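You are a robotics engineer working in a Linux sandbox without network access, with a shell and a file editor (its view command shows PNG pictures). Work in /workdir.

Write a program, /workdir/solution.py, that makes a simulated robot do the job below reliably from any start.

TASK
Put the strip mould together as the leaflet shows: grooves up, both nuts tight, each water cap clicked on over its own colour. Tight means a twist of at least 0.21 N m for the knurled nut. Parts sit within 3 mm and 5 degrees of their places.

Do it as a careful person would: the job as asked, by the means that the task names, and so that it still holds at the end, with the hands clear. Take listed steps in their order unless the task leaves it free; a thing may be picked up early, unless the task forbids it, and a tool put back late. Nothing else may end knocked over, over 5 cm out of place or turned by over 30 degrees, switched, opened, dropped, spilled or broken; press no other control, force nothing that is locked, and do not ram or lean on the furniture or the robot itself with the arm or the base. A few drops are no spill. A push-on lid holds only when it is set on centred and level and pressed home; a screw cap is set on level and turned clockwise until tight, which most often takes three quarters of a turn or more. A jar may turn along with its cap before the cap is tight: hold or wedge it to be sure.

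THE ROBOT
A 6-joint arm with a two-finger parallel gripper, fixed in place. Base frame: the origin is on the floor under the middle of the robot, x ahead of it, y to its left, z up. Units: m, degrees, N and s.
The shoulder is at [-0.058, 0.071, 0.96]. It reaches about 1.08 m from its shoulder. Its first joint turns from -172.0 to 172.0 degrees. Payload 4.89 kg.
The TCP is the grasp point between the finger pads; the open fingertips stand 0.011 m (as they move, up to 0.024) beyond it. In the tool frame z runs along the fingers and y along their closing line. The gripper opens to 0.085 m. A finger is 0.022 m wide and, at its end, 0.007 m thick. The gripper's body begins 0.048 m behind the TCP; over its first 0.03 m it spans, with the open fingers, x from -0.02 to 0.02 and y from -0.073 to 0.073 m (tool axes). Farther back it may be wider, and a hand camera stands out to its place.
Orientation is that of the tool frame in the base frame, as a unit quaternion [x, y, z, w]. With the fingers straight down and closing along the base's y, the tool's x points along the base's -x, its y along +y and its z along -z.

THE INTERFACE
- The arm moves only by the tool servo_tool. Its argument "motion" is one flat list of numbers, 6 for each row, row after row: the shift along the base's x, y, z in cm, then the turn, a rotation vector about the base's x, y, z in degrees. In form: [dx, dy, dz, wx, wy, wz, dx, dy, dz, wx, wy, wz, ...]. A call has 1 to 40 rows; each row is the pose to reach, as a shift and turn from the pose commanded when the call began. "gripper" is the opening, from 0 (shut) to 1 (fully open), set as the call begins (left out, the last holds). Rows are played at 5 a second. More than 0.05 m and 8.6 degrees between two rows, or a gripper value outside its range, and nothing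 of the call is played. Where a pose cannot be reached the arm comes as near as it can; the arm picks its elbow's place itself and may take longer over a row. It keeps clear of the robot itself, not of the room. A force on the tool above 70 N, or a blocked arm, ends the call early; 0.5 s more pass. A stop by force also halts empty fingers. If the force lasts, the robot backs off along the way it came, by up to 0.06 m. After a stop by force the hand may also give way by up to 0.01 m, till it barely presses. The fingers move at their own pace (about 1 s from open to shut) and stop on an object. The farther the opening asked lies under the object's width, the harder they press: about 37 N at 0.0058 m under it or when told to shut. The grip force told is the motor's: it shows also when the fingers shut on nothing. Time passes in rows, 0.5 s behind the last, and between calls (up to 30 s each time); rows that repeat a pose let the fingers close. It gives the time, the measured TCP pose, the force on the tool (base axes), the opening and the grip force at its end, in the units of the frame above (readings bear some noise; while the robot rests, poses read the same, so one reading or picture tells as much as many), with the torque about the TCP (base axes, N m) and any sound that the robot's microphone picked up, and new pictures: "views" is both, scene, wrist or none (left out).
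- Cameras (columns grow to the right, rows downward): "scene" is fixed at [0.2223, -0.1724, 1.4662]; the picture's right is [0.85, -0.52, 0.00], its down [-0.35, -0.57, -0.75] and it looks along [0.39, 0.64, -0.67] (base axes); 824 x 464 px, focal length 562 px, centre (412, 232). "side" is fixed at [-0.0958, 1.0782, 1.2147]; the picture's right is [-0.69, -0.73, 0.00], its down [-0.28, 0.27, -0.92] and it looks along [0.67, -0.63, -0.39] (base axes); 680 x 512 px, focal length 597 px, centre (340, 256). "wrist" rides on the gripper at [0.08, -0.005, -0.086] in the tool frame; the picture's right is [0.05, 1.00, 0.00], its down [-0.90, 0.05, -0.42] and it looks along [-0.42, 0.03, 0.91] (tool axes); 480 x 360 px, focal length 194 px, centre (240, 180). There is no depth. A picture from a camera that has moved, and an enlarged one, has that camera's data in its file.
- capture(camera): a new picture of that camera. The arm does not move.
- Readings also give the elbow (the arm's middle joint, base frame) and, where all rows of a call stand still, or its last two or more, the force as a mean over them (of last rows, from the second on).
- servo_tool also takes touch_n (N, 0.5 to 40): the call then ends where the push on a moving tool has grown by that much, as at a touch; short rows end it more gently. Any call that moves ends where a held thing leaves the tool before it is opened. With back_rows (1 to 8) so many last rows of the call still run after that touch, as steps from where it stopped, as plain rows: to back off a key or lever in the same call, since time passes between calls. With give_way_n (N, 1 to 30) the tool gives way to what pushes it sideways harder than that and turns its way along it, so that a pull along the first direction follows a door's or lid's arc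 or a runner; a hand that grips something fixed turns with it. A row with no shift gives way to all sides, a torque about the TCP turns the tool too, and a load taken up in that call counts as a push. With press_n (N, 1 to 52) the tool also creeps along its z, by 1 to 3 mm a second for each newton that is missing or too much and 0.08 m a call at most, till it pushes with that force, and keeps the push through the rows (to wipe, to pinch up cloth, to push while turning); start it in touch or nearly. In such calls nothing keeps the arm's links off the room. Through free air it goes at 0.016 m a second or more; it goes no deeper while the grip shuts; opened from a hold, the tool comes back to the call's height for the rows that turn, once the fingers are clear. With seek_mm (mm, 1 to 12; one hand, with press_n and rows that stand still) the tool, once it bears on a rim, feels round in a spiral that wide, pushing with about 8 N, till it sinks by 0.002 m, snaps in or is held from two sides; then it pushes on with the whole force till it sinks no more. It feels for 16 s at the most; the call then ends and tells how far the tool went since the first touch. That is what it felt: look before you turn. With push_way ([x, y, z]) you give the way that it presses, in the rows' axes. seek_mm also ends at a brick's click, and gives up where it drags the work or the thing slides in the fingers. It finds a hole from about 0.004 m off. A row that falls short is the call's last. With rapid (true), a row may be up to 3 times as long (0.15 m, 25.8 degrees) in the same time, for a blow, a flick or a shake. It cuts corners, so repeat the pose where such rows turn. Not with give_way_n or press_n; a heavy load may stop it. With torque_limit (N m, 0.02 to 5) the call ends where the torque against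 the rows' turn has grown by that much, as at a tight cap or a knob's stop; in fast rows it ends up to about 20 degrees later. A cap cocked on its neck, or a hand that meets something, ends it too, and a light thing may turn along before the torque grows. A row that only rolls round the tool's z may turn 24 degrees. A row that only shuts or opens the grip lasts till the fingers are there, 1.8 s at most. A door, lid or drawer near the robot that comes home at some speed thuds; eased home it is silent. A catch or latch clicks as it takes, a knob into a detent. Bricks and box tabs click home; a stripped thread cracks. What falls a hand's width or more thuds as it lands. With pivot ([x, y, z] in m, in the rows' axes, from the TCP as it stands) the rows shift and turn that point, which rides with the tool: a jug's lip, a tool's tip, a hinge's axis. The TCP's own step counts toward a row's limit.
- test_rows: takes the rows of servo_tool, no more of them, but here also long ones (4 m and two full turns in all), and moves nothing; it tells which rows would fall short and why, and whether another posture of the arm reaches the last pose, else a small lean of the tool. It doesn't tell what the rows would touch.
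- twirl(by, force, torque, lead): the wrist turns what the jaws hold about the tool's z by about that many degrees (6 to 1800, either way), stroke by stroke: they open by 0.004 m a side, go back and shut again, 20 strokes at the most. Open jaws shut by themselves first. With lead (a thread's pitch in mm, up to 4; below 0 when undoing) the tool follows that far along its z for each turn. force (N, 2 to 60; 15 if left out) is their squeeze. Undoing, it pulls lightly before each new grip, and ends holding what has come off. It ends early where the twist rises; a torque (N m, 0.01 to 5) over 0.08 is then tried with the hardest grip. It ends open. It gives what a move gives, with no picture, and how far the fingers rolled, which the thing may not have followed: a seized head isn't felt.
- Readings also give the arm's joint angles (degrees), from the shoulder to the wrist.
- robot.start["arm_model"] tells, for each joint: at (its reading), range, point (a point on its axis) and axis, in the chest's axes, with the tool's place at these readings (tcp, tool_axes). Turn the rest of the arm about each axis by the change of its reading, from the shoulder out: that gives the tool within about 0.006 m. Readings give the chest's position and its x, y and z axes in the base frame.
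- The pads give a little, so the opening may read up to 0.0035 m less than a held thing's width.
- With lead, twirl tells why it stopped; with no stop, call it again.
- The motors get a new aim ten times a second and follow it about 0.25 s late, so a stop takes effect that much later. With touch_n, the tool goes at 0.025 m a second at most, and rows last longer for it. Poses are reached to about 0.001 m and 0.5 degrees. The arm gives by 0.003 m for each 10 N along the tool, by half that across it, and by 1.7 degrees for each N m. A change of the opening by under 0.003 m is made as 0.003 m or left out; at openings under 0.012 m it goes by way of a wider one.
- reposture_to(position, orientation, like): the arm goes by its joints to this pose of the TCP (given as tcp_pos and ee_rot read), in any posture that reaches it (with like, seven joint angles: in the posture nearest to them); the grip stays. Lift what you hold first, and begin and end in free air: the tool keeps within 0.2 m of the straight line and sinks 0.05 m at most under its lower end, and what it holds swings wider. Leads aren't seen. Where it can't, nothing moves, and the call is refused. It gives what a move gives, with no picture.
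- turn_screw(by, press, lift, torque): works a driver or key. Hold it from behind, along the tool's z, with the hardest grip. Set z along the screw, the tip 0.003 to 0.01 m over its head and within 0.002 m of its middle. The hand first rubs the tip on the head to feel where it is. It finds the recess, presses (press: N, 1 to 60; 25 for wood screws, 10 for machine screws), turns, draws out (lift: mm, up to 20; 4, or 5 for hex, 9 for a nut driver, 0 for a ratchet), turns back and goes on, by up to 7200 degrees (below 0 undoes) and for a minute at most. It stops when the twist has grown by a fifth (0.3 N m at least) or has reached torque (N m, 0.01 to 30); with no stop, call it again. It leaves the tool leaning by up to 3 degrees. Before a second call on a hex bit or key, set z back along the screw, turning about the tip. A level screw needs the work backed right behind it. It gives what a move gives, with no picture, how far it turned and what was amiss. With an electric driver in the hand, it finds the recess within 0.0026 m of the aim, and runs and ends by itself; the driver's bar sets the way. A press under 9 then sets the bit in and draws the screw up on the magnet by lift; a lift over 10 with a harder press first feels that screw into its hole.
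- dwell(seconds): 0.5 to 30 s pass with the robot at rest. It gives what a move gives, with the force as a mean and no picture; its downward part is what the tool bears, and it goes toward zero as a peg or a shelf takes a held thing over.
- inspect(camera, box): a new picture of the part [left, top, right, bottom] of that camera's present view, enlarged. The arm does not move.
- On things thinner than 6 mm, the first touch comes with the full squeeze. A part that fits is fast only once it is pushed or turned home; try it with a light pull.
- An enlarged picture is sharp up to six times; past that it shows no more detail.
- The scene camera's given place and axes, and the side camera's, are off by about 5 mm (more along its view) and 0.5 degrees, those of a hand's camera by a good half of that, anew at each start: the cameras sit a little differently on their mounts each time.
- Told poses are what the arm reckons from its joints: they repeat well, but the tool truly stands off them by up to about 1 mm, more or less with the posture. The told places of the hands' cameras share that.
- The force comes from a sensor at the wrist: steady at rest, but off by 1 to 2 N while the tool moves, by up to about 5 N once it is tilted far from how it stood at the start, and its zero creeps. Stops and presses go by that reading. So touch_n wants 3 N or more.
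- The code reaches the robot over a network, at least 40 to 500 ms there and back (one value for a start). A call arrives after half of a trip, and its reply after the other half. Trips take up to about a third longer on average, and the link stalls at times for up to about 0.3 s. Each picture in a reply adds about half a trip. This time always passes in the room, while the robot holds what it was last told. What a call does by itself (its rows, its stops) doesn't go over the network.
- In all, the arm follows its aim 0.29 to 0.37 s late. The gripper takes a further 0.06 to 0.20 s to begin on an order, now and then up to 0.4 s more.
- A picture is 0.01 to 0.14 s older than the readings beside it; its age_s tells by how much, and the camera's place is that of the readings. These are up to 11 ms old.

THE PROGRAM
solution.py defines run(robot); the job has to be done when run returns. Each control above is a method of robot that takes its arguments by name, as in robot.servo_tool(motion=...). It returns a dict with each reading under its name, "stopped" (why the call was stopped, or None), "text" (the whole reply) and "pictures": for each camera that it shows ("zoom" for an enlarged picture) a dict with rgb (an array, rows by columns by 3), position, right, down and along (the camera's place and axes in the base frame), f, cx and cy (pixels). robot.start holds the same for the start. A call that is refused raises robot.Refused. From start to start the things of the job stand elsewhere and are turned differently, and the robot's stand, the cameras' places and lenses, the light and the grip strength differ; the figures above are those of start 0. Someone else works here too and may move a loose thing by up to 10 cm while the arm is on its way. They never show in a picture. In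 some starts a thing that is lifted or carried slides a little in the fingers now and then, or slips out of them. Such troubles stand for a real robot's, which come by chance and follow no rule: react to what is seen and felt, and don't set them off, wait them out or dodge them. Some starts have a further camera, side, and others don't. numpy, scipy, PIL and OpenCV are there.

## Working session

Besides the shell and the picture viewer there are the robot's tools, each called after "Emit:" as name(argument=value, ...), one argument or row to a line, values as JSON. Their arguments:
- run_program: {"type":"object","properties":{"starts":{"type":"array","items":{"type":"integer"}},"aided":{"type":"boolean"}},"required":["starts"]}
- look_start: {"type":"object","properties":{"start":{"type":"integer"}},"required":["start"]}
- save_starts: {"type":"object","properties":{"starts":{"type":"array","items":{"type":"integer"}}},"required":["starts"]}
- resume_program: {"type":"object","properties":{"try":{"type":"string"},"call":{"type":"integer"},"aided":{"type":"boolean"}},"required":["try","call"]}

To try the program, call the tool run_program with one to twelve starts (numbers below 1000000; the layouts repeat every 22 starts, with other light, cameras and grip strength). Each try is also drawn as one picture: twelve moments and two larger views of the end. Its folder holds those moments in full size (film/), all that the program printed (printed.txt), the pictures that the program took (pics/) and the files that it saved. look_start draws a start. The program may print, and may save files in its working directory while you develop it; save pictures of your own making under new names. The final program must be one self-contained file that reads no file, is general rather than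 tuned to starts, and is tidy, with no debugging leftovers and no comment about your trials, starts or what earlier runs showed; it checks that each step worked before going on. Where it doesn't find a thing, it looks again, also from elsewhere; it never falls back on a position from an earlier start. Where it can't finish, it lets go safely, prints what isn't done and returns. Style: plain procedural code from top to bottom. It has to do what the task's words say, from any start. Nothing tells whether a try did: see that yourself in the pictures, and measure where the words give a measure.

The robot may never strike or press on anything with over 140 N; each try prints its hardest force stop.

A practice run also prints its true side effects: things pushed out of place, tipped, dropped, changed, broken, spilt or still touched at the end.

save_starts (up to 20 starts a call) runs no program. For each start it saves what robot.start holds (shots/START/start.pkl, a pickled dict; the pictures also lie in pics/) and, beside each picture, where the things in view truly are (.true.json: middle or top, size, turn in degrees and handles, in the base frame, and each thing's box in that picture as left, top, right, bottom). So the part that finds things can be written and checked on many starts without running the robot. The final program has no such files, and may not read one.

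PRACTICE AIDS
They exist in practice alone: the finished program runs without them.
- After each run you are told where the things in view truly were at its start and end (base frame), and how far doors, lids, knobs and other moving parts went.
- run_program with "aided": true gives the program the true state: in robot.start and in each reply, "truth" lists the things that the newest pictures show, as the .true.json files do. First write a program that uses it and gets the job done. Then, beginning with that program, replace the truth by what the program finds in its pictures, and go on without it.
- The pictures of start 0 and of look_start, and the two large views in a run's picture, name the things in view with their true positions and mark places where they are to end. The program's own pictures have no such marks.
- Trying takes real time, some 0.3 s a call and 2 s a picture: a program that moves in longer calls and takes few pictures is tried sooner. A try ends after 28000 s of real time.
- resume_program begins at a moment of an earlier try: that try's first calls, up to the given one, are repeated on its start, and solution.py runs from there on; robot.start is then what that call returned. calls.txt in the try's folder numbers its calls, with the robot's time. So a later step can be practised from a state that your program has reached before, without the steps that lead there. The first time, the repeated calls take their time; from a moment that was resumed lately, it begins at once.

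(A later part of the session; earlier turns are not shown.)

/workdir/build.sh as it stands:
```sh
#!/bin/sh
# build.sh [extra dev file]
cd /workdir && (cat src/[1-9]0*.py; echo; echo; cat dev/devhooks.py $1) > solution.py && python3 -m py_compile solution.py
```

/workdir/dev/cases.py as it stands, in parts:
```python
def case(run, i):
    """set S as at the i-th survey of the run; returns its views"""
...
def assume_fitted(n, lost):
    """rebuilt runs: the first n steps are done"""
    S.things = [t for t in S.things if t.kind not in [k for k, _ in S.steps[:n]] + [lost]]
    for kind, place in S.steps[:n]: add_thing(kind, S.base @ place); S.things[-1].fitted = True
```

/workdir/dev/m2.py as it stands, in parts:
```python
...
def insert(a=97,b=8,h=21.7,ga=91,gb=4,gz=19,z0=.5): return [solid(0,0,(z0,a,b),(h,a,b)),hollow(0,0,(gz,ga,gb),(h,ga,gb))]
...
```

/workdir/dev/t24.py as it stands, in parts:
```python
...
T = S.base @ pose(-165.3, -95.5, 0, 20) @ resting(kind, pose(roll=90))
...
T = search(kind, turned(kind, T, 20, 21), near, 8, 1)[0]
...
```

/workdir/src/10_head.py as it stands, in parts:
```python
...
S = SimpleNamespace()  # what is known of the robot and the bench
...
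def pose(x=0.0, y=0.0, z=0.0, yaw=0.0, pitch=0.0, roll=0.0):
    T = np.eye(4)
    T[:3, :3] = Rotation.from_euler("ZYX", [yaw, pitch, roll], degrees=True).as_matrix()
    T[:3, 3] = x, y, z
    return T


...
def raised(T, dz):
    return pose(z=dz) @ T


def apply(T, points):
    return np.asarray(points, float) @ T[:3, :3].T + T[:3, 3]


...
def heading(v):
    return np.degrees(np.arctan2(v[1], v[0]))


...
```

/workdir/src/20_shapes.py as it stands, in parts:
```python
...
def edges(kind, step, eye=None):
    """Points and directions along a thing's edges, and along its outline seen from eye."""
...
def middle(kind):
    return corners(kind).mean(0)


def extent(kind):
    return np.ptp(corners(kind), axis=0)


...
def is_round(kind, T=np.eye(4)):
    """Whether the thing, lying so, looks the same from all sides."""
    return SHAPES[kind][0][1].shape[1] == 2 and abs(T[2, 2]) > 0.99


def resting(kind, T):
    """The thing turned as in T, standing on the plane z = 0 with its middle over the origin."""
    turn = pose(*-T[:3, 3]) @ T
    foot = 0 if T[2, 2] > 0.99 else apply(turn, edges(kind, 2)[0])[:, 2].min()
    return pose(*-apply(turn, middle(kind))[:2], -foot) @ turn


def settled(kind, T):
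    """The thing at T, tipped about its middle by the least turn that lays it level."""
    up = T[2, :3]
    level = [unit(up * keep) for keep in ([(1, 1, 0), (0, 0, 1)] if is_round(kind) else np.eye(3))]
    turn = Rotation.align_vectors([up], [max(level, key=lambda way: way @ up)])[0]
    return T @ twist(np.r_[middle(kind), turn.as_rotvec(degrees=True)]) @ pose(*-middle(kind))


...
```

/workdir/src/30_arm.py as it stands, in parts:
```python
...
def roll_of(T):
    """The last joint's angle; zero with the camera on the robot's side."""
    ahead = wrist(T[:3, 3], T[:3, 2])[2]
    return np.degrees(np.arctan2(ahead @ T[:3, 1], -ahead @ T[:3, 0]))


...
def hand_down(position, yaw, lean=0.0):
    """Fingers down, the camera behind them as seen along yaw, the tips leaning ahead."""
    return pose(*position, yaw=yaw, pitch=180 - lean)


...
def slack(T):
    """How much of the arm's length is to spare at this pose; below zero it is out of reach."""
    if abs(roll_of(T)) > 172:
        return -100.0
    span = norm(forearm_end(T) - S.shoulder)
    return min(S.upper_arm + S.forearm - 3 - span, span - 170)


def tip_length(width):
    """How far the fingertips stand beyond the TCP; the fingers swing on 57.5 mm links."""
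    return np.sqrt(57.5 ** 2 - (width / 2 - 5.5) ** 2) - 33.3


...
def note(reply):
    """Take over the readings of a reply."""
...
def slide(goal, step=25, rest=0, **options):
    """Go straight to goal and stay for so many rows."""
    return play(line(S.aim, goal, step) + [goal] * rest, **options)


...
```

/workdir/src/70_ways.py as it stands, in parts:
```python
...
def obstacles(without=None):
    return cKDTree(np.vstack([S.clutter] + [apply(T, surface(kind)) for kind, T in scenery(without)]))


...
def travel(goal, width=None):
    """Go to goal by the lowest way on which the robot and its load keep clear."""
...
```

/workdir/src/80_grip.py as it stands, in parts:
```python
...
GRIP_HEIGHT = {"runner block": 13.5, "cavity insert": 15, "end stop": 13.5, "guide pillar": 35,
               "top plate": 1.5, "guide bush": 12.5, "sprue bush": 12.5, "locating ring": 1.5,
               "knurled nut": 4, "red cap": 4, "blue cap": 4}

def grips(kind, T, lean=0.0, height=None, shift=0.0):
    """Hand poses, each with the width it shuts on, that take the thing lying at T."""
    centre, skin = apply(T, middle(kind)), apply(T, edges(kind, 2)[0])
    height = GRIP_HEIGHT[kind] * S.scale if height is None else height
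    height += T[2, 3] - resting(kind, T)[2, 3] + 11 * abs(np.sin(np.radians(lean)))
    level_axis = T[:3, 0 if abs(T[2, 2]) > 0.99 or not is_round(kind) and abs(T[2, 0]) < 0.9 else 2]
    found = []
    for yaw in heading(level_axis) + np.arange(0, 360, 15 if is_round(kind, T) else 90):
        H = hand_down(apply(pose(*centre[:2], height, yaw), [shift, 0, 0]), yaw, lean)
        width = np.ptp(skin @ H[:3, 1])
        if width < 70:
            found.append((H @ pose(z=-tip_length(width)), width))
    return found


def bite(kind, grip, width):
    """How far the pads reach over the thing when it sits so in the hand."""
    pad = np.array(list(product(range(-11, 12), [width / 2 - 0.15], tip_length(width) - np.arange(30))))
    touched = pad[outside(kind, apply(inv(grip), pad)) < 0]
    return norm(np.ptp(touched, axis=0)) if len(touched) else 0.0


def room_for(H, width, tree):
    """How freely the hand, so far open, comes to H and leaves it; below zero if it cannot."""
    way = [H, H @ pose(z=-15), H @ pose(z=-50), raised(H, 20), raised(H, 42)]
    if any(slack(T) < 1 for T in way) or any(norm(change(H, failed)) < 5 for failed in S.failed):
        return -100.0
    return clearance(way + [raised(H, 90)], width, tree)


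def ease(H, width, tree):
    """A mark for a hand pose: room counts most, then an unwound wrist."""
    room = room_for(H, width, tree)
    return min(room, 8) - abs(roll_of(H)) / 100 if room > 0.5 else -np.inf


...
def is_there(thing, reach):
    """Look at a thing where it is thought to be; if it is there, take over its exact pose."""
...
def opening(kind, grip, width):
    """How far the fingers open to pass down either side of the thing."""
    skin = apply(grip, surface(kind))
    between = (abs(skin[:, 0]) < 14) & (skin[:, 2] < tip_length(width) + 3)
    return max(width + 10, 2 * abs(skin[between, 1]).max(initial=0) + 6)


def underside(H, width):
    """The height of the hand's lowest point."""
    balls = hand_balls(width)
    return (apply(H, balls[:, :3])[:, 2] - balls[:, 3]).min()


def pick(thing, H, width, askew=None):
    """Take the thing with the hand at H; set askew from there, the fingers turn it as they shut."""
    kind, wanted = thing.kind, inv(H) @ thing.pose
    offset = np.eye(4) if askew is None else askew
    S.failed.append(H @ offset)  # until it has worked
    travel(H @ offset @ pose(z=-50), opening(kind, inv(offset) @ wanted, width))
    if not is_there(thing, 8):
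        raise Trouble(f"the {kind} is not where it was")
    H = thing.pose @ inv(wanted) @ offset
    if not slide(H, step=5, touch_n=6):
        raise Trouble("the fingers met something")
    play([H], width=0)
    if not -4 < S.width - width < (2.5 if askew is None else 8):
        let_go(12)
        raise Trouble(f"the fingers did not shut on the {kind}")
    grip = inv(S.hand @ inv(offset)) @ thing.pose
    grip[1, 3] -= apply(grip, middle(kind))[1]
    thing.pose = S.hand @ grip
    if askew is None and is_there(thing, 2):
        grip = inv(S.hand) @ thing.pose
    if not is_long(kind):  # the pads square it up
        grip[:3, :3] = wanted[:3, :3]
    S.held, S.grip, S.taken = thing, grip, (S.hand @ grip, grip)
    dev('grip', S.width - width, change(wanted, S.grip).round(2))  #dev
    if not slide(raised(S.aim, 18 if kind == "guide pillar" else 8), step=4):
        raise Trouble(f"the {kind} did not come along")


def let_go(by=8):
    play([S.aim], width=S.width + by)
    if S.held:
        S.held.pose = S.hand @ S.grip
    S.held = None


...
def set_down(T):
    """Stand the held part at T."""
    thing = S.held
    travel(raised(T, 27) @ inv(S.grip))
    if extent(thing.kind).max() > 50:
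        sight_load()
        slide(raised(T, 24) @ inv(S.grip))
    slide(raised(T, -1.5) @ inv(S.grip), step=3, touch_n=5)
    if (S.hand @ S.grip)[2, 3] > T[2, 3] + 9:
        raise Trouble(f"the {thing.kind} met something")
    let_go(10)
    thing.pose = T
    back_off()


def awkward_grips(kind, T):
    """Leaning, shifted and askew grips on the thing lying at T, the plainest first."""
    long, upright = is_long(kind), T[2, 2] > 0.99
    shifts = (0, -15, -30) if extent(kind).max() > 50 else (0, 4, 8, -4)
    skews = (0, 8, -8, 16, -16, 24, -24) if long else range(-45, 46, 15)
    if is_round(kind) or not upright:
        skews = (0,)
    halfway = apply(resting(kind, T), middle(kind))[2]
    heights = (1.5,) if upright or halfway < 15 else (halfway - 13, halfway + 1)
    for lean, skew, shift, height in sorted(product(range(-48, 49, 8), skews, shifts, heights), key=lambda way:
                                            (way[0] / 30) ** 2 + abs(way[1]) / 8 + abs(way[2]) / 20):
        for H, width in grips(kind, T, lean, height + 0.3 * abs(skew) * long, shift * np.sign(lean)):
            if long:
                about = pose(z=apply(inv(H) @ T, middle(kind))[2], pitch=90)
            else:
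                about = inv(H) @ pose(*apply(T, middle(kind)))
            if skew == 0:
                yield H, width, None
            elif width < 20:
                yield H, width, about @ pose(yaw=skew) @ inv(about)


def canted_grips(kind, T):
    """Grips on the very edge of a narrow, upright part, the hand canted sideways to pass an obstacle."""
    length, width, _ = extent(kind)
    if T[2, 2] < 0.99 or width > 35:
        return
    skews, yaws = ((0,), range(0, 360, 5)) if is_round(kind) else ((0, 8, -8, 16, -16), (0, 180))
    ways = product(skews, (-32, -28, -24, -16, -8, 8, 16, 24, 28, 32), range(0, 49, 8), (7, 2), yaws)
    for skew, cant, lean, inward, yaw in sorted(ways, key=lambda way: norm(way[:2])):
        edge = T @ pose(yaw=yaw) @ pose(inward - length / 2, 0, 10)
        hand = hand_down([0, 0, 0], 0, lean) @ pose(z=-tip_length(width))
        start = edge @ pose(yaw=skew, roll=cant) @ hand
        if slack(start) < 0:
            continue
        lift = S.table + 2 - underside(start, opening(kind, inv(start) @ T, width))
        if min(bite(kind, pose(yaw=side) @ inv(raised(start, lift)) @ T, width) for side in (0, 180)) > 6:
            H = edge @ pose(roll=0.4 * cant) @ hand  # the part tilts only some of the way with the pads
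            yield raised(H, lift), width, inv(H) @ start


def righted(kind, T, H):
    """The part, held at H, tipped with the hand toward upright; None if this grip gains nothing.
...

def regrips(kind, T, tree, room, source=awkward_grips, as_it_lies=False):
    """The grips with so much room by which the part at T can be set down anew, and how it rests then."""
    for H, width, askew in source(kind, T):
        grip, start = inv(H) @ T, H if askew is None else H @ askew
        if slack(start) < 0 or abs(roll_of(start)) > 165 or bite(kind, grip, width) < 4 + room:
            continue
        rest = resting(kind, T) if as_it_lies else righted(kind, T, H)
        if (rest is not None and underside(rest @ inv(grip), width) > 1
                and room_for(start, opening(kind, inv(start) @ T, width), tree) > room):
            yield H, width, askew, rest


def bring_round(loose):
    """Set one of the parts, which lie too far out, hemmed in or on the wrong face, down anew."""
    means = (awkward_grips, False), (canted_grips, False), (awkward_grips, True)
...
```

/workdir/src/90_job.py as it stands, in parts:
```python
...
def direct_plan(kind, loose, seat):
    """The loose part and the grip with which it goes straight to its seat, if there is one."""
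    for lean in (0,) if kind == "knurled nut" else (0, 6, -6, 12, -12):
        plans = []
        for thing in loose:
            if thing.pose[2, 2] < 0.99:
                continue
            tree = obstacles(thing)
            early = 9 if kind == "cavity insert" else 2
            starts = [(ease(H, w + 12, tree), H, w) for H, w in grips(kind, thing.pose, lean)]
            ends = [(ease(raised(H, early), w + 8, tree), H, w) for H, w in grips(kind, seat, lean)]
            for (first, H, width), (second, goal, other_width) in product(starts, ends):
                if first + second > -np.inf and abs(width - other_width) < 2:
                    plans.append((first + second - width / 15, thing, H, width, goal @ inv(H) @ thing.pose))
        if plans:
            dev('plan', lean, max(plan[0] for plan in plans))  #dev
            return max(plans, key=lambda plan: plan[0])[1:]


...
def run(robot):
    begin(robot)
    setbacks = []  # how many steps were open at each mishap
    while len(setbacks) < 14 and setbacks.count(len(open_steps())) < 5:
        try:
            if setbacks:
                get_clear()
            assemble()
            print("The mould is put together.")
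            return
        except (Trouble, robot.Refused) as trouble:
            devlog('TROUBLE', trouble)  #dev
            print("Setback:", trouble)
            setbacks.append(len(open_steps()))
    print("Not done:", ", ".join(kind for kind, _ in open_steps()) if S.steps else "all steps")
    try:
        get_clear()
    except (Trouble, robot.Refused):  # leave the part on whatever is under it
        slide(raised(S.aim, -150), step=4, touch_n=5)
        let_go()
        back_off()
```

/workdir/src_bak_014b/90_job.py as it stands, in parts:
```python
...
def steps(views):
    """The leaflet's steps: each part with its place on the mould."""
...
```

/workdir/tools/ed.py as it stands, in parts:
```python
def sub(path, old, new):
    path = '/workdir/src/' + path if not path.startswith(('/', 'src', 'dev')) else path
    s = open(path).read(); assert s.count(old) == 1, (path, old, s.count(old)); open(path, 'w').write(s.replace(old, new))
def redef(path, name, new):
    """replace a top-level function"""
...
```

```bash
cd /workdir && cat tools/ed.py dev/t23.py dev/t4.py tools/lg.sh && python3 - <<'EOF'
import sys
sys.path.insert(0,'/workdir/tools')
from ed import *
g='80_grip'
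import inspect, ed
print(inspect.signature(sub))
EOF
```

```text
def sub(path, old, new):
    path = '/workdir/src/' + path if not path.startswith(('/', 'src', 'dev')) else path
    s = open(path).read(); assert s.count(old) == 1, (path, old, s.count(old)); open(path, 'w').write(s.replace(old, new))
def redef(path, name, new):
    """replace a top-level function"""
    import re
    path = '/workdir/src/' + path
    s = open(path).read()
    m = re.search(r'^def %s\(.*?(?=^\S|\Z)' % name, s, re.S | re.M)
    first = s.index('\n', m.start())
    m2 = re.search(r'^\S|\Z', s[first:], re.M)
    end = first + m2.start()
    open(path, 'w').write(s[:m.start()] + new.strip('\n') + ('\n\n\n' if new.strip() else '') + s[end:])
exec(open('dev/off.py').read()); exec(open('dev/cases.py').read())
A = [('029_start82', 3, 'cavity insert', 2), ('029_start87', 3, 'cavity insert', 2), ('029_start84', 3, 'end stop', 8), ('029_start84', 1, 'end stop', 3)]
B = [(f'028_start{k}', 3, j, 0) for k in (0, 4, 10, 13) for j in (1, 2, 3)]
C = [(f'028_start{k}', 3, j, 0) for k in (9, 12, 16, 20, 21) for j in (1, 2, 3)]
D = [(f'028_start{k}', j, j, 0) for k in (0, 4, 10, 13, 9, 12, 16, 20, 21) for j in (4, 5)]
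ims = []
for run, i, kind, n in eval(sys.argv[1]):
    if isinstance(kind, int):
        if case(run, kind) is None: continue
        kind = S.dropped[0]; at = (inv(S.base) @ S.dropped[1])[:3, 3].round()
    else: at = None
    views = case(run, i)
    if views is None: continue
    if n: assume_fitted(n, kind)
    t = time.time(); L = lumps(kind, views); print(run, i, kind, at, 'time', round(time.time() - t), [round(float(l[0]), 2) for l in L])
    R = []
    for mark, poses in L[:3]:
        near = nearest_views(views, apply(poses[0], middle(kind)), 4)
        T, score = best_fit(kind, poses, near)
        print('    ', round(mark, 2), round(score, 2), apply(inv(S.base) @ T, middle(kind)).round(1), T[2, :3].round(2), 'moved', (apply(T, middle(kind)) - apply(poses[0], middle(kind))).round(), round(time.time() - t), flush=True)
        R.append((score + 0.5 * mark, T, near))
    _, T, near = max(R, key=lambda r: r[0])
    for v in (near * 2)[:2]:
        ims.append(crop_overlay(v, kind, T, 260)); cv2.putText(ims[-1], run[9:] + ' ' + kind, (3, 254), 0, 0.5, (0, 255, 255))
    sheet(ims, 6, sys.argv[2])
"""planner test with a kinematic stand-in"""
exec(open('/workdir/dev/off.py').read())
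VERB = '-v' in sys.argv
def dev(*a):
    if VERB or a[0] in ('bring',) or (a[0]=='plan' and a[1]): print('   ', *[round(float(x),2) if isinstance(x,(float,np.floating)) else x for x in a])
def play(poses, width=None, **options):
    for T in poses:
        if slack(T) < -2.5: print('      OUT OF REACH', round(slack(T),1), round(roll_of(T)), [f.name for f in traceback.extract_stack()[-4:-1]]); break
    prev = S.aim
    for T in poses:
        v = change(prev, T); prev = T
        assert norm(v[:3]) <= 50 and norm(v[3:]) <= 8.6, v
    DEV.rows += len(poses) + 4
    S.aim = poses[-1].copy(); S.hand = S.aim.copy()
    if width is not None: S.width = width if width > 0 else DEV.w
    S.clicked = True; S.force = np.zeros(3)
    return True
_pick = pick
def pick(thing, H, width, skew=None):
    DEV.w = width - 1
    if thing.pose[2,2] < 0.99: print('      bite', round(bite(thing.kind, inv(H) @ thing.pose, width)), apply(inv(H) @ thing.pose, middle(thing.kind)).round() - [0,0,round(tip_length(width))])
    _pick(thing, H, width, skew)
    DEV.w = 0
def is_there(thing, reach): return True
def sight_load(): pass
def look_at_seat(*a): pass
def sight_base(p): pass
def is_seated(t): return True
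def tighten(short):
    S.aim = tool_pose(S.aim[:3,3] - [0,0,9], S.aim[:3,2], 100); S.hand = S.aim.copy(); S.held = None; S.width += 8
    return True
for k in [int(a) for a in sys.argv[1:] if a.isdigit()]:
    d, sh = pickle.load(open('/workdir/cache/%s%d.pkl' % ('fallen' if '-f' in sys.argv else 'stock', k), 'rb'))
    S.__dict__.clear(); S.__dict__.update(d); SHAPES['leaflet'] = sh['leaflet']; S.failed = []; S.skins = {}
    DEV.rows = 0; DEV.w = 0
    print('LAYOUT', k)
    for kind, place in getattr(S, 'to_do', None) or S.steps:
        t0 = time.time()
        try:
            put_in(kind, place)
        except Trouble as t:
            print('  TROUBLE', kind, place[:2,3].round(), t, [f.name for f in traceback.extract_tb(t.__traceback__)[1:]])
            S.held = None; S.aim = within_reach(S.base @ hand_down([0,-100,200],90)); S.hand = S.aim.copy()
        if time.time() - t0 > 4 or VERB: print('  ', kind, 'time %.1f' % (time.time() - t0))
    print('  rows', DEV.rows)
#!/bin/sh
# lg.sh run : the log without moves, views and survey details
grep -v -E '^      (mv|view)|^   (top plate|cavity insert|rack|red cap|blue cap|guide bush|runner block|locating ring|knurled nut|sprue bush|end stop|guide pillar|calib|spot|adjust|travel|pillars) ' /workdir/runs/$1/dev.log | sed 's/  */ /g; s/np.float64//g' | cut -c1-${2:-170}
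(path, old, new)
```

```bash
cd /workdir && python3 - <<'EOF'
import sys
sys.path.insert(0,'/workdir/tools')
from ed import *
g='80_grip.py'
redef(g,'grips','''
def grips(kind, T, lean=0.0, height=None, shift=0.0):
    """Hand poses, each with the width it shuts on, that take the thing lying level at T."""
    centre, skin = apply(T, middle(kind)), apply(T, edges(kind, 2)[0])
    height = GRIP_HEIGHT[kind] * S.scale if height is None else height
    height += T[2, 3] - resting(kind, T)[2, 3] + 11 * abs(np.sin(np.radians(lean)))
    level_axis = T[:3, 0 if abs(T[2, 2]) > 0.99 or not is_round(kind) and abs(T[2, 0]) < 0.9 else 2]
    found = []
    for yaw in heading(level_axis) + np.arange(0, 360, 15 if is_round(kind, T) else 90):
        H = hand_down(apply(pose(*centre[:2], height, yaw), [shift, 0, 0]), yaw, lean)
        width = np.ptp(skin @ H[:3, 1])
        if width < 70:
            found.append((H @ pose(z=-tip_length(width)), width))
    return found
''')
sub(g,'''    S.failed.append(H @ offset)  # until it has worked
    travel(H @ offset @ pose(z=-50), opening(kind, inv(offset) @ wanted, width))
    if not is_there(thing, 8):
        raise''','''    S.failed.append(H @ offset)  # until it has worked
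    travel(H @ offset @ pose(z=-50), opening(kind, inv(offset) @ wanted, width))
    S.handled = thing
    if not is_there(thing, 2 if thing.astray else 8) and not thing.astray:  # a stray has had a closer look
        raise''')
sub(g,'''    let_go(10)
    thing.pose = T
''','''    let_go(10)
    thing.pose, thing.astray = T, False
''')
sub(g,'''    shifts = (0, -15, -30) if extent(kind).max() > 50 else (0, 4, 8, -4)
''','''    shifts = (0, -15, -30) if long else (0, 4, 8, -4, -8)
''')
sub(g,'''    heights = (1.5,) if upright or halfway < 15 else (halfway - 13, halfway + 1)
''','''    heights = (1.5, max(3, 2 * halfway - 9)) if upright or halfway < 15 else (halfway - 13, halfway + 1)
''')
sub(g,'shift * np.sign(lean)):','shift * np.sign(lean or 1)):')
sub(g,'lift = S.table + 2 - underside','lift = T[2, 3] + 2 - underside')
redef(g,'regrips','''
def regrips(kind, T, tree, room, source=awkward_grips, as_it_lies=False):
    """The grips with so much room by which the part at T can be set down anew, and how it rests then."""
    level = settled(kind, T)
    for H, width, askew in source(kind, level):
        grip = inv(H) @ level
        start = T @ inv(grip) @ (np.eye(4) if askew is None else askew)
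        if start[2, 2] > -0.5 or slack(start) < 0 or abs(roll_of(start)) > 165 or bite(kind, grip, width) < 4 + room:
            continue
        rest = resting(kind, level) if as_it_lies else righted(kind, level, H)
        if (rest is not None and underside(rest @ inv(grip), width) > 1
                and room_for(start, opening(kind, inv(start) @ T, width), tree) > room):
            yield T @ inv(grip), width, askew, rest
''')
j='90_job.py'
sub(j,'''            if thing.pose[2, 2] < 0.99:
                continue
            tree = obstacles(thing)
''','''            if thing.pose[2, 2] < 0.9:
                continue
            tree, level = obstacles(thing), settled(kind, thing.pose)
''')
sub(j,'''            starts = [(ease(H, w + 12, tree), H, w) for H, w in grips(kind, thing.pose, lean)]
''','''            starts = [(thing.pose @ inv(level) @ H, w) for H, w in grips(kind, level, lean)]
            starts = [(ease(H, w + 12, tree), H, w) for H, w in starts]
''')
sub(j,'''        slide(raised(S.aim, -150), step=4, touch_n=5)
''','''        S.held = None
        slide(raised(S.aim, -150), step=4, touch_n=5)
''')
EOF
cat dev/t24.py; ls cache
```

```text
exec(open('dev/off.py').read()); exec(open('dev/cases.py').read())
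views = case('028_start4', 3); kind = 'guide pillar'
for t in things('cavity insert'):
    near = nearest_views(views, t.pose[:3, 3], 4)
    T, s = fit(t.kind, t.pose, near, [3, 3, 0, 0, 0, 3]); print(s, change(t.pose, T))
T = S.base @ pose(-165.3, -95.5, 0, 20) @ resting(kind, pose(roll=90))
near = nearest_views(views, apply(T, middle(kind)), 6)
T = search(kind, turned(kind, T, 20, 21), near, 8, 1)[0]
T, s = fit(kind, T, near, [3, 3, 0, 0, 0, 3]); print(s, apply(inv(S.base) @ T, middle(kind)))
sheet([crop_overlay(v, kind, T, 500, [(t.kind, t.pose) for t in things('cavity insert')]) for v in near], 3)
fallen0.pkl
fallen12.pkl
fallen26.pkl
fallen3.pkl
stock0.pkl
stock1.pkl
stock10.pkl
stock100.pkl
stock101.pkl
stock102.pkl
stock103.pkl
stock104.pkl
stock105.pkl
stock106.pkl
stock107.pkl
stock108.pkl
stock109.pkl
stock11.pkl
stock110.pkl
stock111.pkl
stock112.pkl
stock113.pkl
stock114.pkl
stock115.pkl
stock116.pkl
stock117.pkl
stock118.pkl
stock119.pkl
stock12.pkl
stock120.pkl
stock121.pkl
stock122.pkl
stock123.pkl
stock124.pkl
stock125.pkl
stock126.pkl
stock127.pkl
stock128.pkl
stock129.pkl
stock13.pkl
stock130.pkl
stock131.pkl
stock132.pkl
stock133.pkl
stock134.pkl
stock135.pkl
stock136.pkl
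stock137.pkl
stock138.pkl
stock139.pkl
stock14.pkl
stock140.pkl
stock141.pkl
stock142.pkl
stock143.pkl
stock144.pkl
stock145.pkl
stock146.pkl
stock147.pkl
stock148.pkl
stock149.pkl
stock15.pkl
stock150.pkl
stock151.pkl
stock152.pkl
stock153.pkl
stock154.pkl
stock155.pkl
stock156.pkl
stock157.pkl
stock158.pkl
stock159.pkl
stock16.pkl
stock160.pkl
stock161.pkl
stock162.pkl
stock163.pkl
stock164.pkl
stock165.pkl
stock166.pkl
stock167.pkl
stock168.pkl
stock169.pkl
stock17.pkl
stock170.pkl
stock171.pkl
stock172.pkl
stock173.pkl
stock174.pkl
stock175.pkl
stock176.pkl
stock177.pkl
stock178.pkl
stock179.pkl
stock18.pkl
stock180.pkl
stock181.pkl
stock182.pkl
stock183.pkl
stock184.pkl
stock185.pkl
stock186.pkl
stock187.pkl
stock19.pkl
stock2.pkl
stock20.pkl
stock21.pkl
stock3.pkl
stock30.pkl
stock4.pkl
stock5.pkl
stock52.pkl
stock6.pkl
stock7.pkl
stock8.pkl
stock9.pkl
```

```bash
cd /workdir && for r in 82 84 87; do echo == $r; cat runs/029_start$r/printed.txt | head -12; grep -v inspect runs/029_start$r/calls.txt | cut -c1-150 | awk '$1+0>=195 && $1+0<=300' | head -60; done
```

```text
== 82
Setback: the runner block is not where it was
Setback: the arm was stopped on its way
Setback: the cavity insert is not where it was
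Setback: the cavity insert is not home
Setback: the cavity insert is not home
Setback: the cavity insert is not home
Setback: the cavity insert is not home
Not done: cavity insert, end stop, end stop, guide pillar, guide pillar, top plate, guide bush, guide bush, sprue bush, locating ring, knurled nut, knurled nut, blue cap, red cap, blue cap, red cap
200 208.2 s servo_tool
201 211.1 s servo_tool
202 213.0 s servo_tool
203 214.9 s servo_tool
205 220.3 s servo_tool
210 224.9 s servo_tool
211 226.4 s servo_tool
216 229.2 s servo_tool
217 238.1 s servo_tool
218 239.9 s servo_tool
219 241.5 s servo_tool
220 244.2 s servo_tool
221 245.9 s servo_tool
222 249.5 s servo_tool
232 254.6 s servo_tool
242 259.3 s servo_tool
252 264.0 s servo_tool
262 268.7 s servo_tool
272 273.5 s servo_tool
282 278.7 s servo_tool
292 315.9 s servo_tool
297 320.5 s servo_tool
298 322.0 s servo_tool
== 84
Setback: the arm was stopped on its way
Setback: the end stop is not where it was
Setback: the arm was stopped on its way
The mould is put together.
195 223.4 s servo_tool
196 225.8 s servo_tool
201 228.4 s servo_tool
202 230.2 s servo_tool
203 231.8 s servo_tool
204 235.2 s servo_tool
205 236.6 s servo_tool
206 238.2 s servo_tool
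207 240.0 s servo_tool
212 246.9 s servo_tool
214 250.0 s servo_tool
215 252.0 s servo_tool
217 253.5 s servo_tool
218 259.1 s servo_tool
224 261.6 s servo_tool
225 264.2 s servo_tool
226 265.8 s servo_tool
227 267.6 s servo_tool
229 272.3 s servo_tool
231 275.4 s servo_tool
232 276.8 s servo_tool
234 278.3 s servo_tool
235 280.5 s servo_tool
236 283.8 s servo_tool
237 285.0 s servo_tool
238 286.8 s servo_tool
239 291.5 s servo_tool
241 294.9 s servo_tool
242 296.9 s servo_tool
244 298.4 s servo_tool
245 304.5 s servo_tool
246 306.3 s servo_tool
247 307.9 s servo_tool
248 310.6 s servo_tool
249 312.2 s servo_tool
250 315.2 s servo_tool
260 319.5 s servo_tool
270 323.9 s servo_tool
280 328.2 s servo_tool
290 332.6 s servo_tool
300 336.4 s servo_tool
== 87
Setback: the arm was stopped on its way
Setback: the arm was stopped on its way
Setback: no cavity insert is found
Setback: no cavity insert is found
Setback: no cavity insert is found
Setback: no cavity insert is found
Not done: cavity insert, end stop, end stop, guide pillar, guide pillar, top plate, guide bush, guide bush, sprue bush, locating ring, knurled nut, knurled nut, blue cap, red cap, blue cap, red cap
195 227.3 s servo_tool
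196 228.9 s servo_tool
198 230.7 s servo_tool
199 237.8 s servo_tool
205 241.5 s servo_tool
206 244.2 s servo_tool
207 246.3 s servo_tool
208 248.2 s servo_tool
210 253.9 s servo_tool
215 259.0 s servo_tool
216 260.6 s servo_tool
221 263.8 s servo_tool
222 278.1 s servo_tool
231 283.4 s servo_tool
232 286.1 s servo_tool
237 289.8 s servo_tool
238 291.8 s servo_tool
239 293.5 s servo_tool
240 297.1 s servo_tool
241 298.7 s servo_tool
242 300.5 s servo_tool
243 302.4 s servo_tool
248 309.7 s servo_tool
253 314.7 s servo_tool
254 316.3 s servo_tool
259 319.7 s servo_tool
260 322.3 s servo_tool
264 325.2 s servo_tool
265 328.6 s servo_tool
266 330.2 s servo_tool
267 332.1 s servo_tool
268 335.6 s servo_tool
273 340.6 s servo_tool
274 342.4 s servo_tool
279 345.6 s servo_tool
280 350.1 s servo_tool
281 352.1 s servo_tool
282 353.9 s servo_tool
283 356.8 s servo_tool
284 358.6 s servo_tool
285 361.5 s servo_tool
295 367.5 s servo_tool
```

```bash
cd /workdir && cat > dev/e14.py <<'EOF'
exec(open('/workdir/dev/cases.py').read())
def begin(robot):
    clock = robot.start['clock']
    run_, n, lost, more = min([(249.5, ('029_start82', 2, 'cavity insert', 1)), (315.2, ('029_start84', 3, 'end stop', 2)), (361.5, ('029_start87', 2, 'cavity insert', 1))], key=lambda c: abs(c[0] - clock))[1]
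    case(run_, 0)
    d, sh = pickle.load(open('/workdir/runs/' + run_ + '/stock.pkl', 'rb'))
    keep = S.first_views, S.first_scenery
    S.__dict__.update(d); S.first_views, S.first_scenery = keep
    S.robot, S.handled, S.in_vain, S.held, S.failed = robot, None, 0, None, []
    for t in S.things: t.astray = False
    assume_fitted(n, lost); S.steps = S.steps[:n + more]
    note(robot.start); S.aim = S.hand.copy(); S.skins = {}
    robot.start['pictures']['wrist'] = {'rgb': S.lens.rgb}
EOF
./build.sh dev/e14.py
```

```text
(no output)
```

Emit:
resume_program(
  try="029_start87",
  call=285,
)

```text
start 87: the program ran to its end; ended at 613 s after 184 calls; force stops 0; side effects: none; picture: runs/031_start87/film.png
truly, at the start (base frame, m): mould base middle [0.784, 0.241, 0.768], turned -88.0 degrees; guide pillar middle [0.766, 0.03, 0.771], turned -112.0 degrees; cavity insert middle [0.702, 0.444, 0.751], turned -11.0 degrees; end stop middle [0.615, 0.6, 0.751], turned -102.0 degrees; guide bush middle [0.572, 0.222, 0.75], turned 8.0 degrees; guide pillar middle [0.806, 0.014, 0.771], turned -112.0 degrees; cavity insert middle [0.893, 0.53, 0.751], turned 14.0 degrees; end stop middle [0.839, 0.616, 0.751], turned -129.0 degrees; guide bush middle [0.865, -0.123, 0.75], turned 53.0 degrees; runner block middle [0.74, 0.565, 0.751], turned 70.0 degrees; top plate middle [0.658, 0.215, 0.746], turned -99.0 degrees; sprue bush middle [0.977, -0.1, 0.751], turned -34.0 degrees; locating ring middle [0.623, -0.028, 0.745], turned 89.0 degrees; knurled nut middle [0.902, -0.072, 0.747], turned 142.0 degrees; knurled nut middle [0.602, 0.035, 0.747], turned -56.0 degrees; blue water cap middle [0.565, 0.163, 0.749], turned 62.0 degrees
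truly, at the end (base frame, m): mould base middle [0.784, 0.241, 0.768], turned -88.0 degrees; guide pillar middle [0.766, 0.03, 0.771], turned -112.0 degrees; cavity insert middle [0.817, 0.242, 0.758], turned 92.0 degrees; end stop middle [0.615, 0.6, 0.751], turned -102.0 degrees; guide bush middle [0.572, 0.222, 0.75], turned 8.0 degrees; guide pillar middle [0.806, 0.014, 0.771], turned -112.0 degrees; cavity insert middle [0.78, 0.241, 0.758], turned 92.0 degrees; end stop middle [0.839, 0.616, 0.751], turned -129.0 degrees; guide bush middle [0.865, -0.123, 0.75], turned 53.0 degrees; runner block middle [0.798, 0.242, 0.758], turned 92.0 degrees; top plate middle [0.658, 0.215, 0.746], turned -99.0 degrees; sprue bush middle [0.977, -0.1, 0.751], turned -34.0 degrees; locating ring middle [0.623, -0.028, 0.745], turned 89.0 degrees; knurled nut middle [0.902, -0.072, 0.747], turned 142.0 degrees; knurled nut middle [0.602, 0.035, 0.747], turned -56.0 degrees; blue water cap middle [0.565, 0.163, 0.749], turned 62.0 degrees
The mould is put together.
```

```bash
cd /workdir && tools/lg.sh 031_start87 | grep -v still
```

```text
 follow base 0.6 [-0.19 -0.15 0. 0. 0. 0.01]
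 lump cavity insert 0.706 0.707 [-133.4 -2.9 26.9] [ 0.1 -0.99 0.04]
 lump cavity insert 0.478 0.707 [-133.4 -2.9 26.9] [ 0.1 -0.99 0.04]
 lump cavity insert 0.237 0.21 [-35. -14.6 40.7] [-0.14 -0.04 0.99]
 STRAY cavity insert 0.706 0.568 [-133.7 -3. 27.3] [-0.1 0.99 0.04] False
 pillar -45 0.192
 pillar 0 0.502
 pillar 45 0.499
 STOCK lacking {} [('cavity insert', (0.0))]
===== cavity insert [ 0. -18.]
 bring cavity insert awkward_grips False 34.556 None 4 133.721 [-139. -12.] [-175. -12.] [-0.1 1. 0. ] [-1. 0. 0.]
 there cavity insert 0.532 [-0.86 -0.27 0. -0. -0. 0.17]
 there cavity insert 0.593 [-0.38 -0.08 0. 0. 0. -0.61]
 grip 0.774 [ 0.38 -0.27 0.28 -0.23 0.03 0.45]
 load cavity insert 0.541 [-0.43 0.84 0.04 -0.18 0.03 -0.36] 0.575 [-2.31 0.64 -2.23 0.08 1.99 -0.17]
 bring cavity insert awkward_grips False 40.0 None 4 -74.256 [-175. -12.] [-185. -15.] [-1. 0. 0.] [-0. -0. 1.]
 there cavity insert 0.366 [ 1.46 -0.07 0. -0. 0. -0.88]
 there cavity insert 0.71 [-0.48 0.18 0. 0. -0. 0.24]
 grip -0.175 [-0.19 -0.26 -0.42 0.1 -0.04 0.16]
 load cavity insert 0.684 [ 0.31 0.08 -0.12 -0.04 0.04 -0.23] 0.696 [ 0.34 0.1 -0.19 -0.05 0.03 -0.21]
 plan 0 8.672
 there cavity insert 0.623 [-0.25 -0.09 0. -0. -0. -0.22]
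 there cavity insert 0.578 [-0.05 -0.02 0. 0. 0. 0.05]
 grip -0.175 [ 0.06 0.05 -0.12 0.01 -0.11 0.15]
 load cavity insert 0.674 [-0.1 0.18 0.07 -0.25 0.18 -0.11] 0.697 [-0.01 0.02 0.55 0.11 -0.16 -0.13]
 base 0.489 [-0.23 -0.14 -0.07 0. 0. -0.09]
 load cavity insert 0.615 [ 0.21 -0.47 -0.08 0.61 -0.19 -0.05] 0.706 [ 0.36 -0.36 0.35 0.25 1.04 0. ]
 LOWERED cavity insert (0, 0) [-0.31 -0.05 7.19 0.08 -0.55 0.1 ] 9.459
 load cavity insert 0.703 [-0.05 -0.07 -0.05 0.21 -0.17 0.01] 0.713 [-0.08 -0.02 -0.25 0.1 -0.04 0.01]
 base 0.476 [-0.23 0.08 -0.07 0. 0. 0.05]
 load cavity insert 0.721 [ 0.33 0.14 0. -0.08 0.04 0.02] 0.721 [ 0.32 0.17 -0.02 -0.16 0.06 0.02]
 LOWERED cavity insert (0, 0) [-0.47 0.3 7.08 0.07 -0.45 0.04] 7.864
 PRESSED cavity insert 14.45 0.285 False
 seated cavity insert 0.56 [0. 0. 0. 0. 0. 0.]
```

View /workdir/runs/031_start87/film.png

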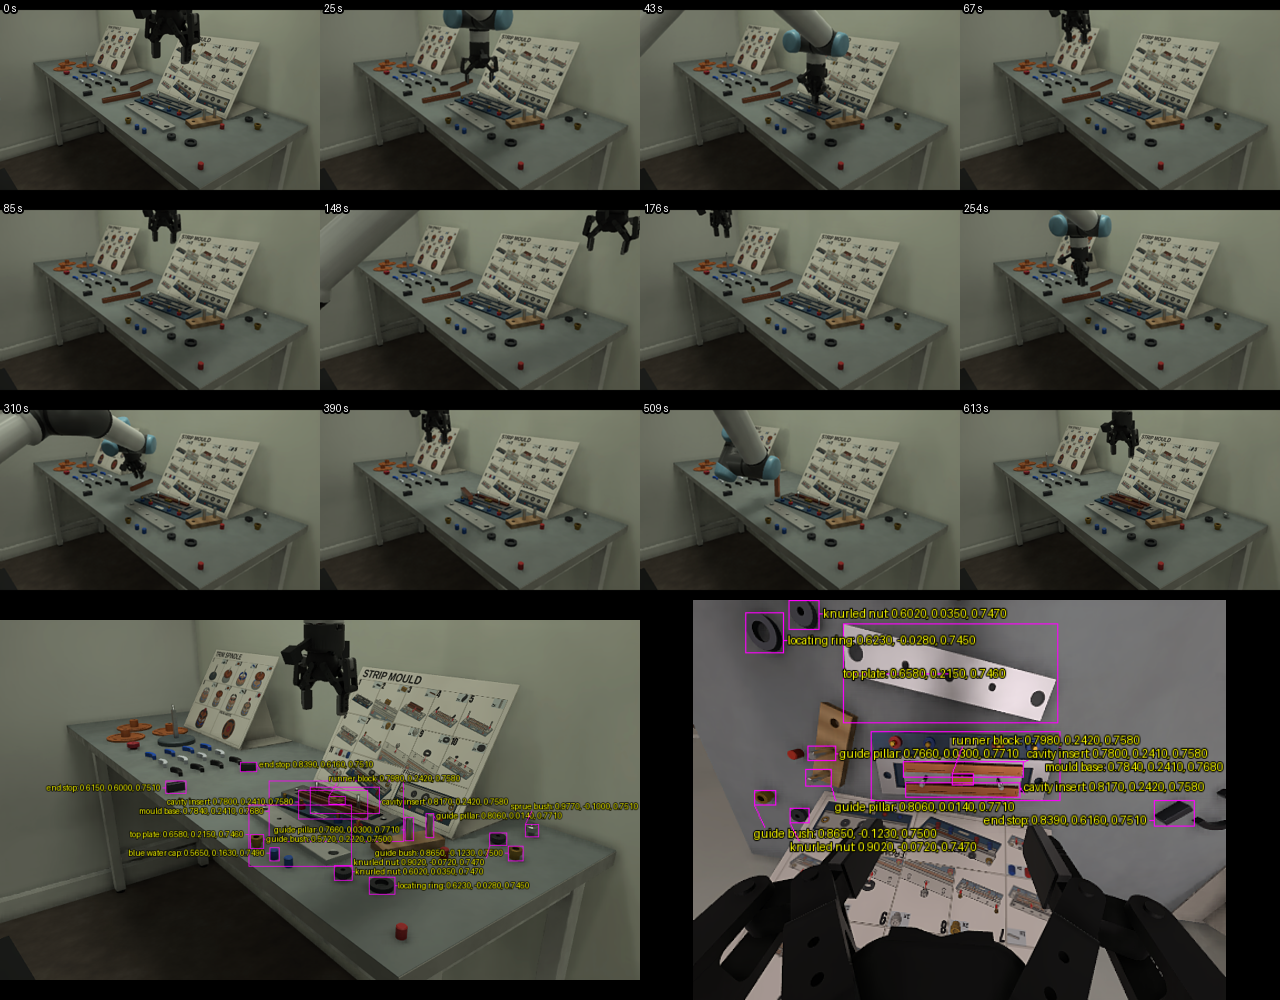

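Emit:
resume_program(
  try="029_start82",
  call=222,
)

```text
start 82: the program ran to its end; ended at 479 s after 167 calls; force stops 0; side effects: none; picture: runs/032_start82/film.png
truly, at the start (base frame, m): mould base middle [0.616, 0.362, 0.766], turned -84.0 degrees; guide pillar middle [0.632, 0.147, 0.77], turned 149.0 degrees; cavity insert middle [0.517, 0.547, 0.749], turned -7.0 degrees; end stop middle [0.425, 0.488, 0.749], turned 51.0 degrees; guide bush middle [0.525, 0.198, 0.748], turned 122.0 degrees; guide pillar middle [0.673, 0.133, 0.77], turned 93.0 degrees; cavity insert middle [0.617, 0.609, 0.749], turned 3.0 degrees; end stop middle [0.467, 0.646, 0.749], turned 26.0 degrees; guide bush middle [0.443, 0.017, 0.748], turned 180.0 degrees; runner block middle [0.613, 0.037, 0.749], turned -144.0 degrees; top plate middle [0.479, 0.383, 0.744], turned -101.0 degrees; sprue bush middle [0.525, 0.121, 0.749], turned 80.0 degrees; locating ring middle [0.795, 0.054, 0.743], turned -85.0 degrees; knurled nut middle [0.462, 0.178, 0.746], turned -126.0 degrees; knurled nut middle [0.67, -0.001, 0.746], turned 7.0 degrees; blue water cap middle [0.504, 0.758, 0.747], turned -37.0 degrees
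truly, at the end (base frame, m): mould base middle [0.616, 0.362, 0.766], turned -84.0 degrees; guide pillar middle [0.632, 0.147, 0.77], turned 149.0 degrees; cavity insert middle [0.517, 0.547, 0.749], turned -7.0 degrees; end stop middle [0.425, 0.488, 0.749], turned 51.0 degrees; guide bush middle [0.525, 0.198, 0.748], turned 122.0 degrees; guide pillar middle [0.673, 0.133, 0.77], turned 93.0 degrees; cavity insert middle [0.612, 0.362, 0.757], turned 96.0 degrees; end stop middle [0.467, 0.646, 0.749], turned 26.0 degrees; guide bush middle [0.443, 0.017, 0.748], turned 180.0 degrees; runner block middle [0.63, 0.364, 0.757], turned -84.0 degrees; top plate middle [0.479, 0.383, 0.744], turned -101.0 degrees; sprue bush middle [0.525, 0.121, 0.749], turned 80.0 degrees; locating ring middle [0.795, 0.054, 0.743], turned -85.0 degrees; knurled nut middle [0.462, 0.178, 0.746], turned -126.0 degrees; knurled nut middle [0.67, -0.001, 0.746], turned 7.0 degrees; blue water cap middle [0.504, 0.758, 0.747], turned -37.0 degrees
The mould is put together.
```

Emit:
resume_program(
  try="029_start84",
  call=250,
)

```text
start 84: the program ran to its end; ended at 505 s after 111 calls; force stops 0; side effects: none; picture: runs/033_start84/film.png
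truly, at the start (base frame, m): mould base middle [0.742, 0.31, 0.771], turned -93.0 degrees; guide pillar middle [0.716, 0.083, 0.775], turned -94.0 degrees; cavity insert middle [0.671, 0.504, 0.752], turned -5.0 degrees; end stop middle [0.772, 0.616, 0.752], turned 122.0 degrees; guide bush middle [0.617, -0.093, 0.751], turned 173.0 degrees; guide pillar middle [0.763, 0.08, 0.775], turned -94.0 degrees; cavity insert middle [0.654, 0.551, 0.752], turned -4.0 degrees; end stop middle [0.624, 0.672, 0.752], turned -16.0 degrees; guide bush middle [0.806, 0.001, 0.751], turned -136.0 degrees; runner block middle [0.755, 0.728, 0.752], turned 1.0 degrees; top plate middle [0.613, 0.297, 0.747], turned 86.0 degrees; sprue bush middle [0.886, -0.06, 0.752], turned 178.0 degrees; locating ring middle [0.536, -0.061, 0.745], turned 84.0 degrees; knurled nut middle [0.656, 0.014, 0.748], turned 46.0 degrees; knurled nut middle [0.781, -0.082, 0.748], turned 68.0 degrees; blue water cap middle [0.602, 0.081, 0.75], turned -85.0 degrees
truly, at the end (base frame, m): mould base middle [0.742, 0.31, 0.771], turned -93.0 degrees; guide pillar middle [0.716, 0.083, 0.775], turned -94.0 degrees; cavity insert middle [0.778, 0.308, 0.761], turned 87.0 degrees; end stop middle [0.752, 0.193, 0.761], turned -93.0 degrees; guide bush middle [0.617, -0.093, 0.751], turned 173.0 degrees; guide pillar middle [0.763, 0.08, 0.775], turned -94.0 degrees; cavity insert middle [0.738, 0.311, 0.761], turned 87.0 degrees; end stop middle [0.765, 0.425, 0.761], turned 87.0 degrees; guide bush middle [0.806, 0.001, 0.751], turned -136.0 degrees; runner block middle [0.758, 0.31, 0.761], turned 87.0 degrees; top plate middle [0.613, 0.297, 0.747], turned 86.0 degrees; sprue bush middle [0.886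, -0.06, 0.752], turned 178.0 degrees; locating ring middle [0.536, -0.061, 0.745], turned 84.0 degrees; knurled nut middle [0.656, 0.014, 0.748], turned 46.0 degrees; knurled nut middle [0.781, -0.082, 0.748], turned 68.0 degrees; blue water cap middle [0.602, 0.081, 0.75], turned -85.0 degrees
The mould is put together.
```

```bash
cd /workdir && tools/lg.sh 032_start82 | grep -v still; echo; tools/lg.sh 033_start84 | grep -v still
```

```text
 follow base 0.722 [ 0.06 -0.15 0. 0. 0. -0.02]
 lump cavity insert 0.866 0.611 [-224.7 14. 7.7] [ 0. 1. -0.]
 lump cavity insert 0.472 0.329 [-230.3 20.5 43.9] [ 0.39 0.89 -0.21]
 lump cavity insert 0.4 0.366 [-233.6 31.9 63.5] [-0.6 -0.77 -0.21]
 lump cavity insert 0.342 0.268 [-197.3 22.8 50. ] [-0.45 0.88 -0.15]
 STRAY cavity insert 0.866 0.593 [-224.7 14.1 7.1] [ 0. 1. -0.02] False
 pillar -45 0.19
 pillar 0 0.514
 pillar 45 0.515
 STOCK lacking {} [('cavity insert', (-0.0))]
===== cavity insert [ 0. -18.]
 bring cavity insert awkward_grips False 40.066 None 4 -144.378 [-236. 15.] [-238. 11.] [ 0. 1. -0.] [-1. 0. -0.]
 there cavity insert 0.458 [-0.43 0.23 0. 0. -0. -0.33]
 there cavity insert 0.509 [ 0.63 0.75 0. -0. 0. 0.23]
 grip 0.357 [ 0.52 0.57 0.35 0.24 0.16 -0.2 ]
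 load cavity insert 0.558 [ 0.51 -0.5 -0. 0.05 0. 0.44] 0.78 [ 0.34 -0.9 -4.57 -0.14 0.51 0.18]
 bring cavity insert awkward_grips False 40.0 None 4 5.479 [-238. 11.] [-233. -15.] [-1. 0. -0.] [-0. -0. 1.]
 there cavity insert 0.498 [-3.22 -2.87 0. 0. 0. 0.18]
 there cavity insert 0.313 [-0.02 -0.03 0. 0. -0. 0.14]
 grip 0.163 [-0.32 0.05 0.29 -0.24 0.05 -0.14]
 load cavity insert 0.651 [-0.24 -0.02 0.01 -0.15 0.03 0.4 ] 0.61 [-0.73 0.12 0.76 -0.31 0.5 0.19]
 plan 0 8.136
 there cavity insert 0.608 [ 0.05 -0.32 0. -0. -0. 0.38]
 there cavity insert 0.635 [ 0.39 -0.14 0. -0. -0. 0.02]
 grip 0.163 [ 0.02 -0.44 0.12 0.2 -0.17 0.11]
 load cavity insert 0.575 [ 0.18 0.08 0.05 -0.64 0.17 -0.08] 0.786 [ 0.31 0.26 3.61 -0.78 0.06 -0.09]
 base 0.36 [ 0.07 0.19 -0.03 0. 0. 0.48]
 load cavity insert 0.756 [-0.22 0.13 -0.04 -0.15 -0.12 -0.01] 0.772 [-0.17 0.09 -0.48 -0.09 0.15 -0.02]
 LOWERED cavity insert (0, 0) [ 0.07 0.52 2.58 0.05 -0.1 -0.31] 2.668
 PRESSED cavity insert 15.85 -0.129 False
 seated cavity insert 0.583 [ 0.44 -0.56 0. 0. 0. 0. ]

 follow base 0.614 [-0.03 -0.18 0. 0. 0. -0.01]
 lump end stop 0.586 0.536 [ 20.7 -64.2 19.4] [-0.01 -0.01 1. ]
 lump end stop 0.421 0.198 [ 1. -49.4 65.5] [0.04 0.55 0.84]
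 lump end stop 0.327 0.545 [-115.7 0.4 19.8] [ 0. -0.04 1. ]
 lump end stop 0.092 0.349 [-17.1 -8. 47.1] [-0.28 0.79 0.54]
 STRAY end stop 0.586 0.528 [ 21. -64.7 20. ] [ 0. -0. 1.] False
 lump end stop 0.327 0.545 [-115.7 0.4 19.8] [ 0. -0.04 1. ]
 lump end stop 0.263 0.194 [-19. -65.3 7.4] [0. 1. 0.]
 lump end stop 0.204 0.227 [ 11.5 -101.8 10.3] [ 0.01 0.87 -0.49]
 lump end stop 0.092 0.349 [-17.1 -8. 47.1] [-0.28 0.79 0.54]
 STRAY end stop 0.327 0.524 [-115.7 0.2 19.9] [0. 0.01 1. ] False
 pillar -45 0.176
 pillar 0 0.528
 pillar 45 0.55
 STOCK lacking {} []
===== end stop [-116. 0.]
 PRESSED end stop 12.79 -0.04 False
 seated end stop 0.533 [-0.03 0.5 0. 0. 0. 0. ]
===== end stop [116. 0.]
 plan 0 -1.359
 there end stop 0.7 [-0. -0.02 0. -0. 0. 0.05]
 there end stop 0.642 [-0.45 0.28 0. -0. 0. 0.14]
 grip 0.146 [-0.52 0. 0.64 0. 0. 0. ]
 load end stop 0.787 [ 0.39 0.13 -0.02 0. 0.07 0. ] 0.801 [ 0.57 0.1 -0.17 -0. 0.26 0. ]
 base 0.433 [ 0.95 -0.34 -0.04 0. 0. 0.03]
 LOWERED end stop (0, 0) [-0.05 0.22 -0.28 -0.08 -0.16 -0.2 ] -0.279
 seated end stop 0.673 [0.47 0.53 0. 0. 0. 0. ]
```

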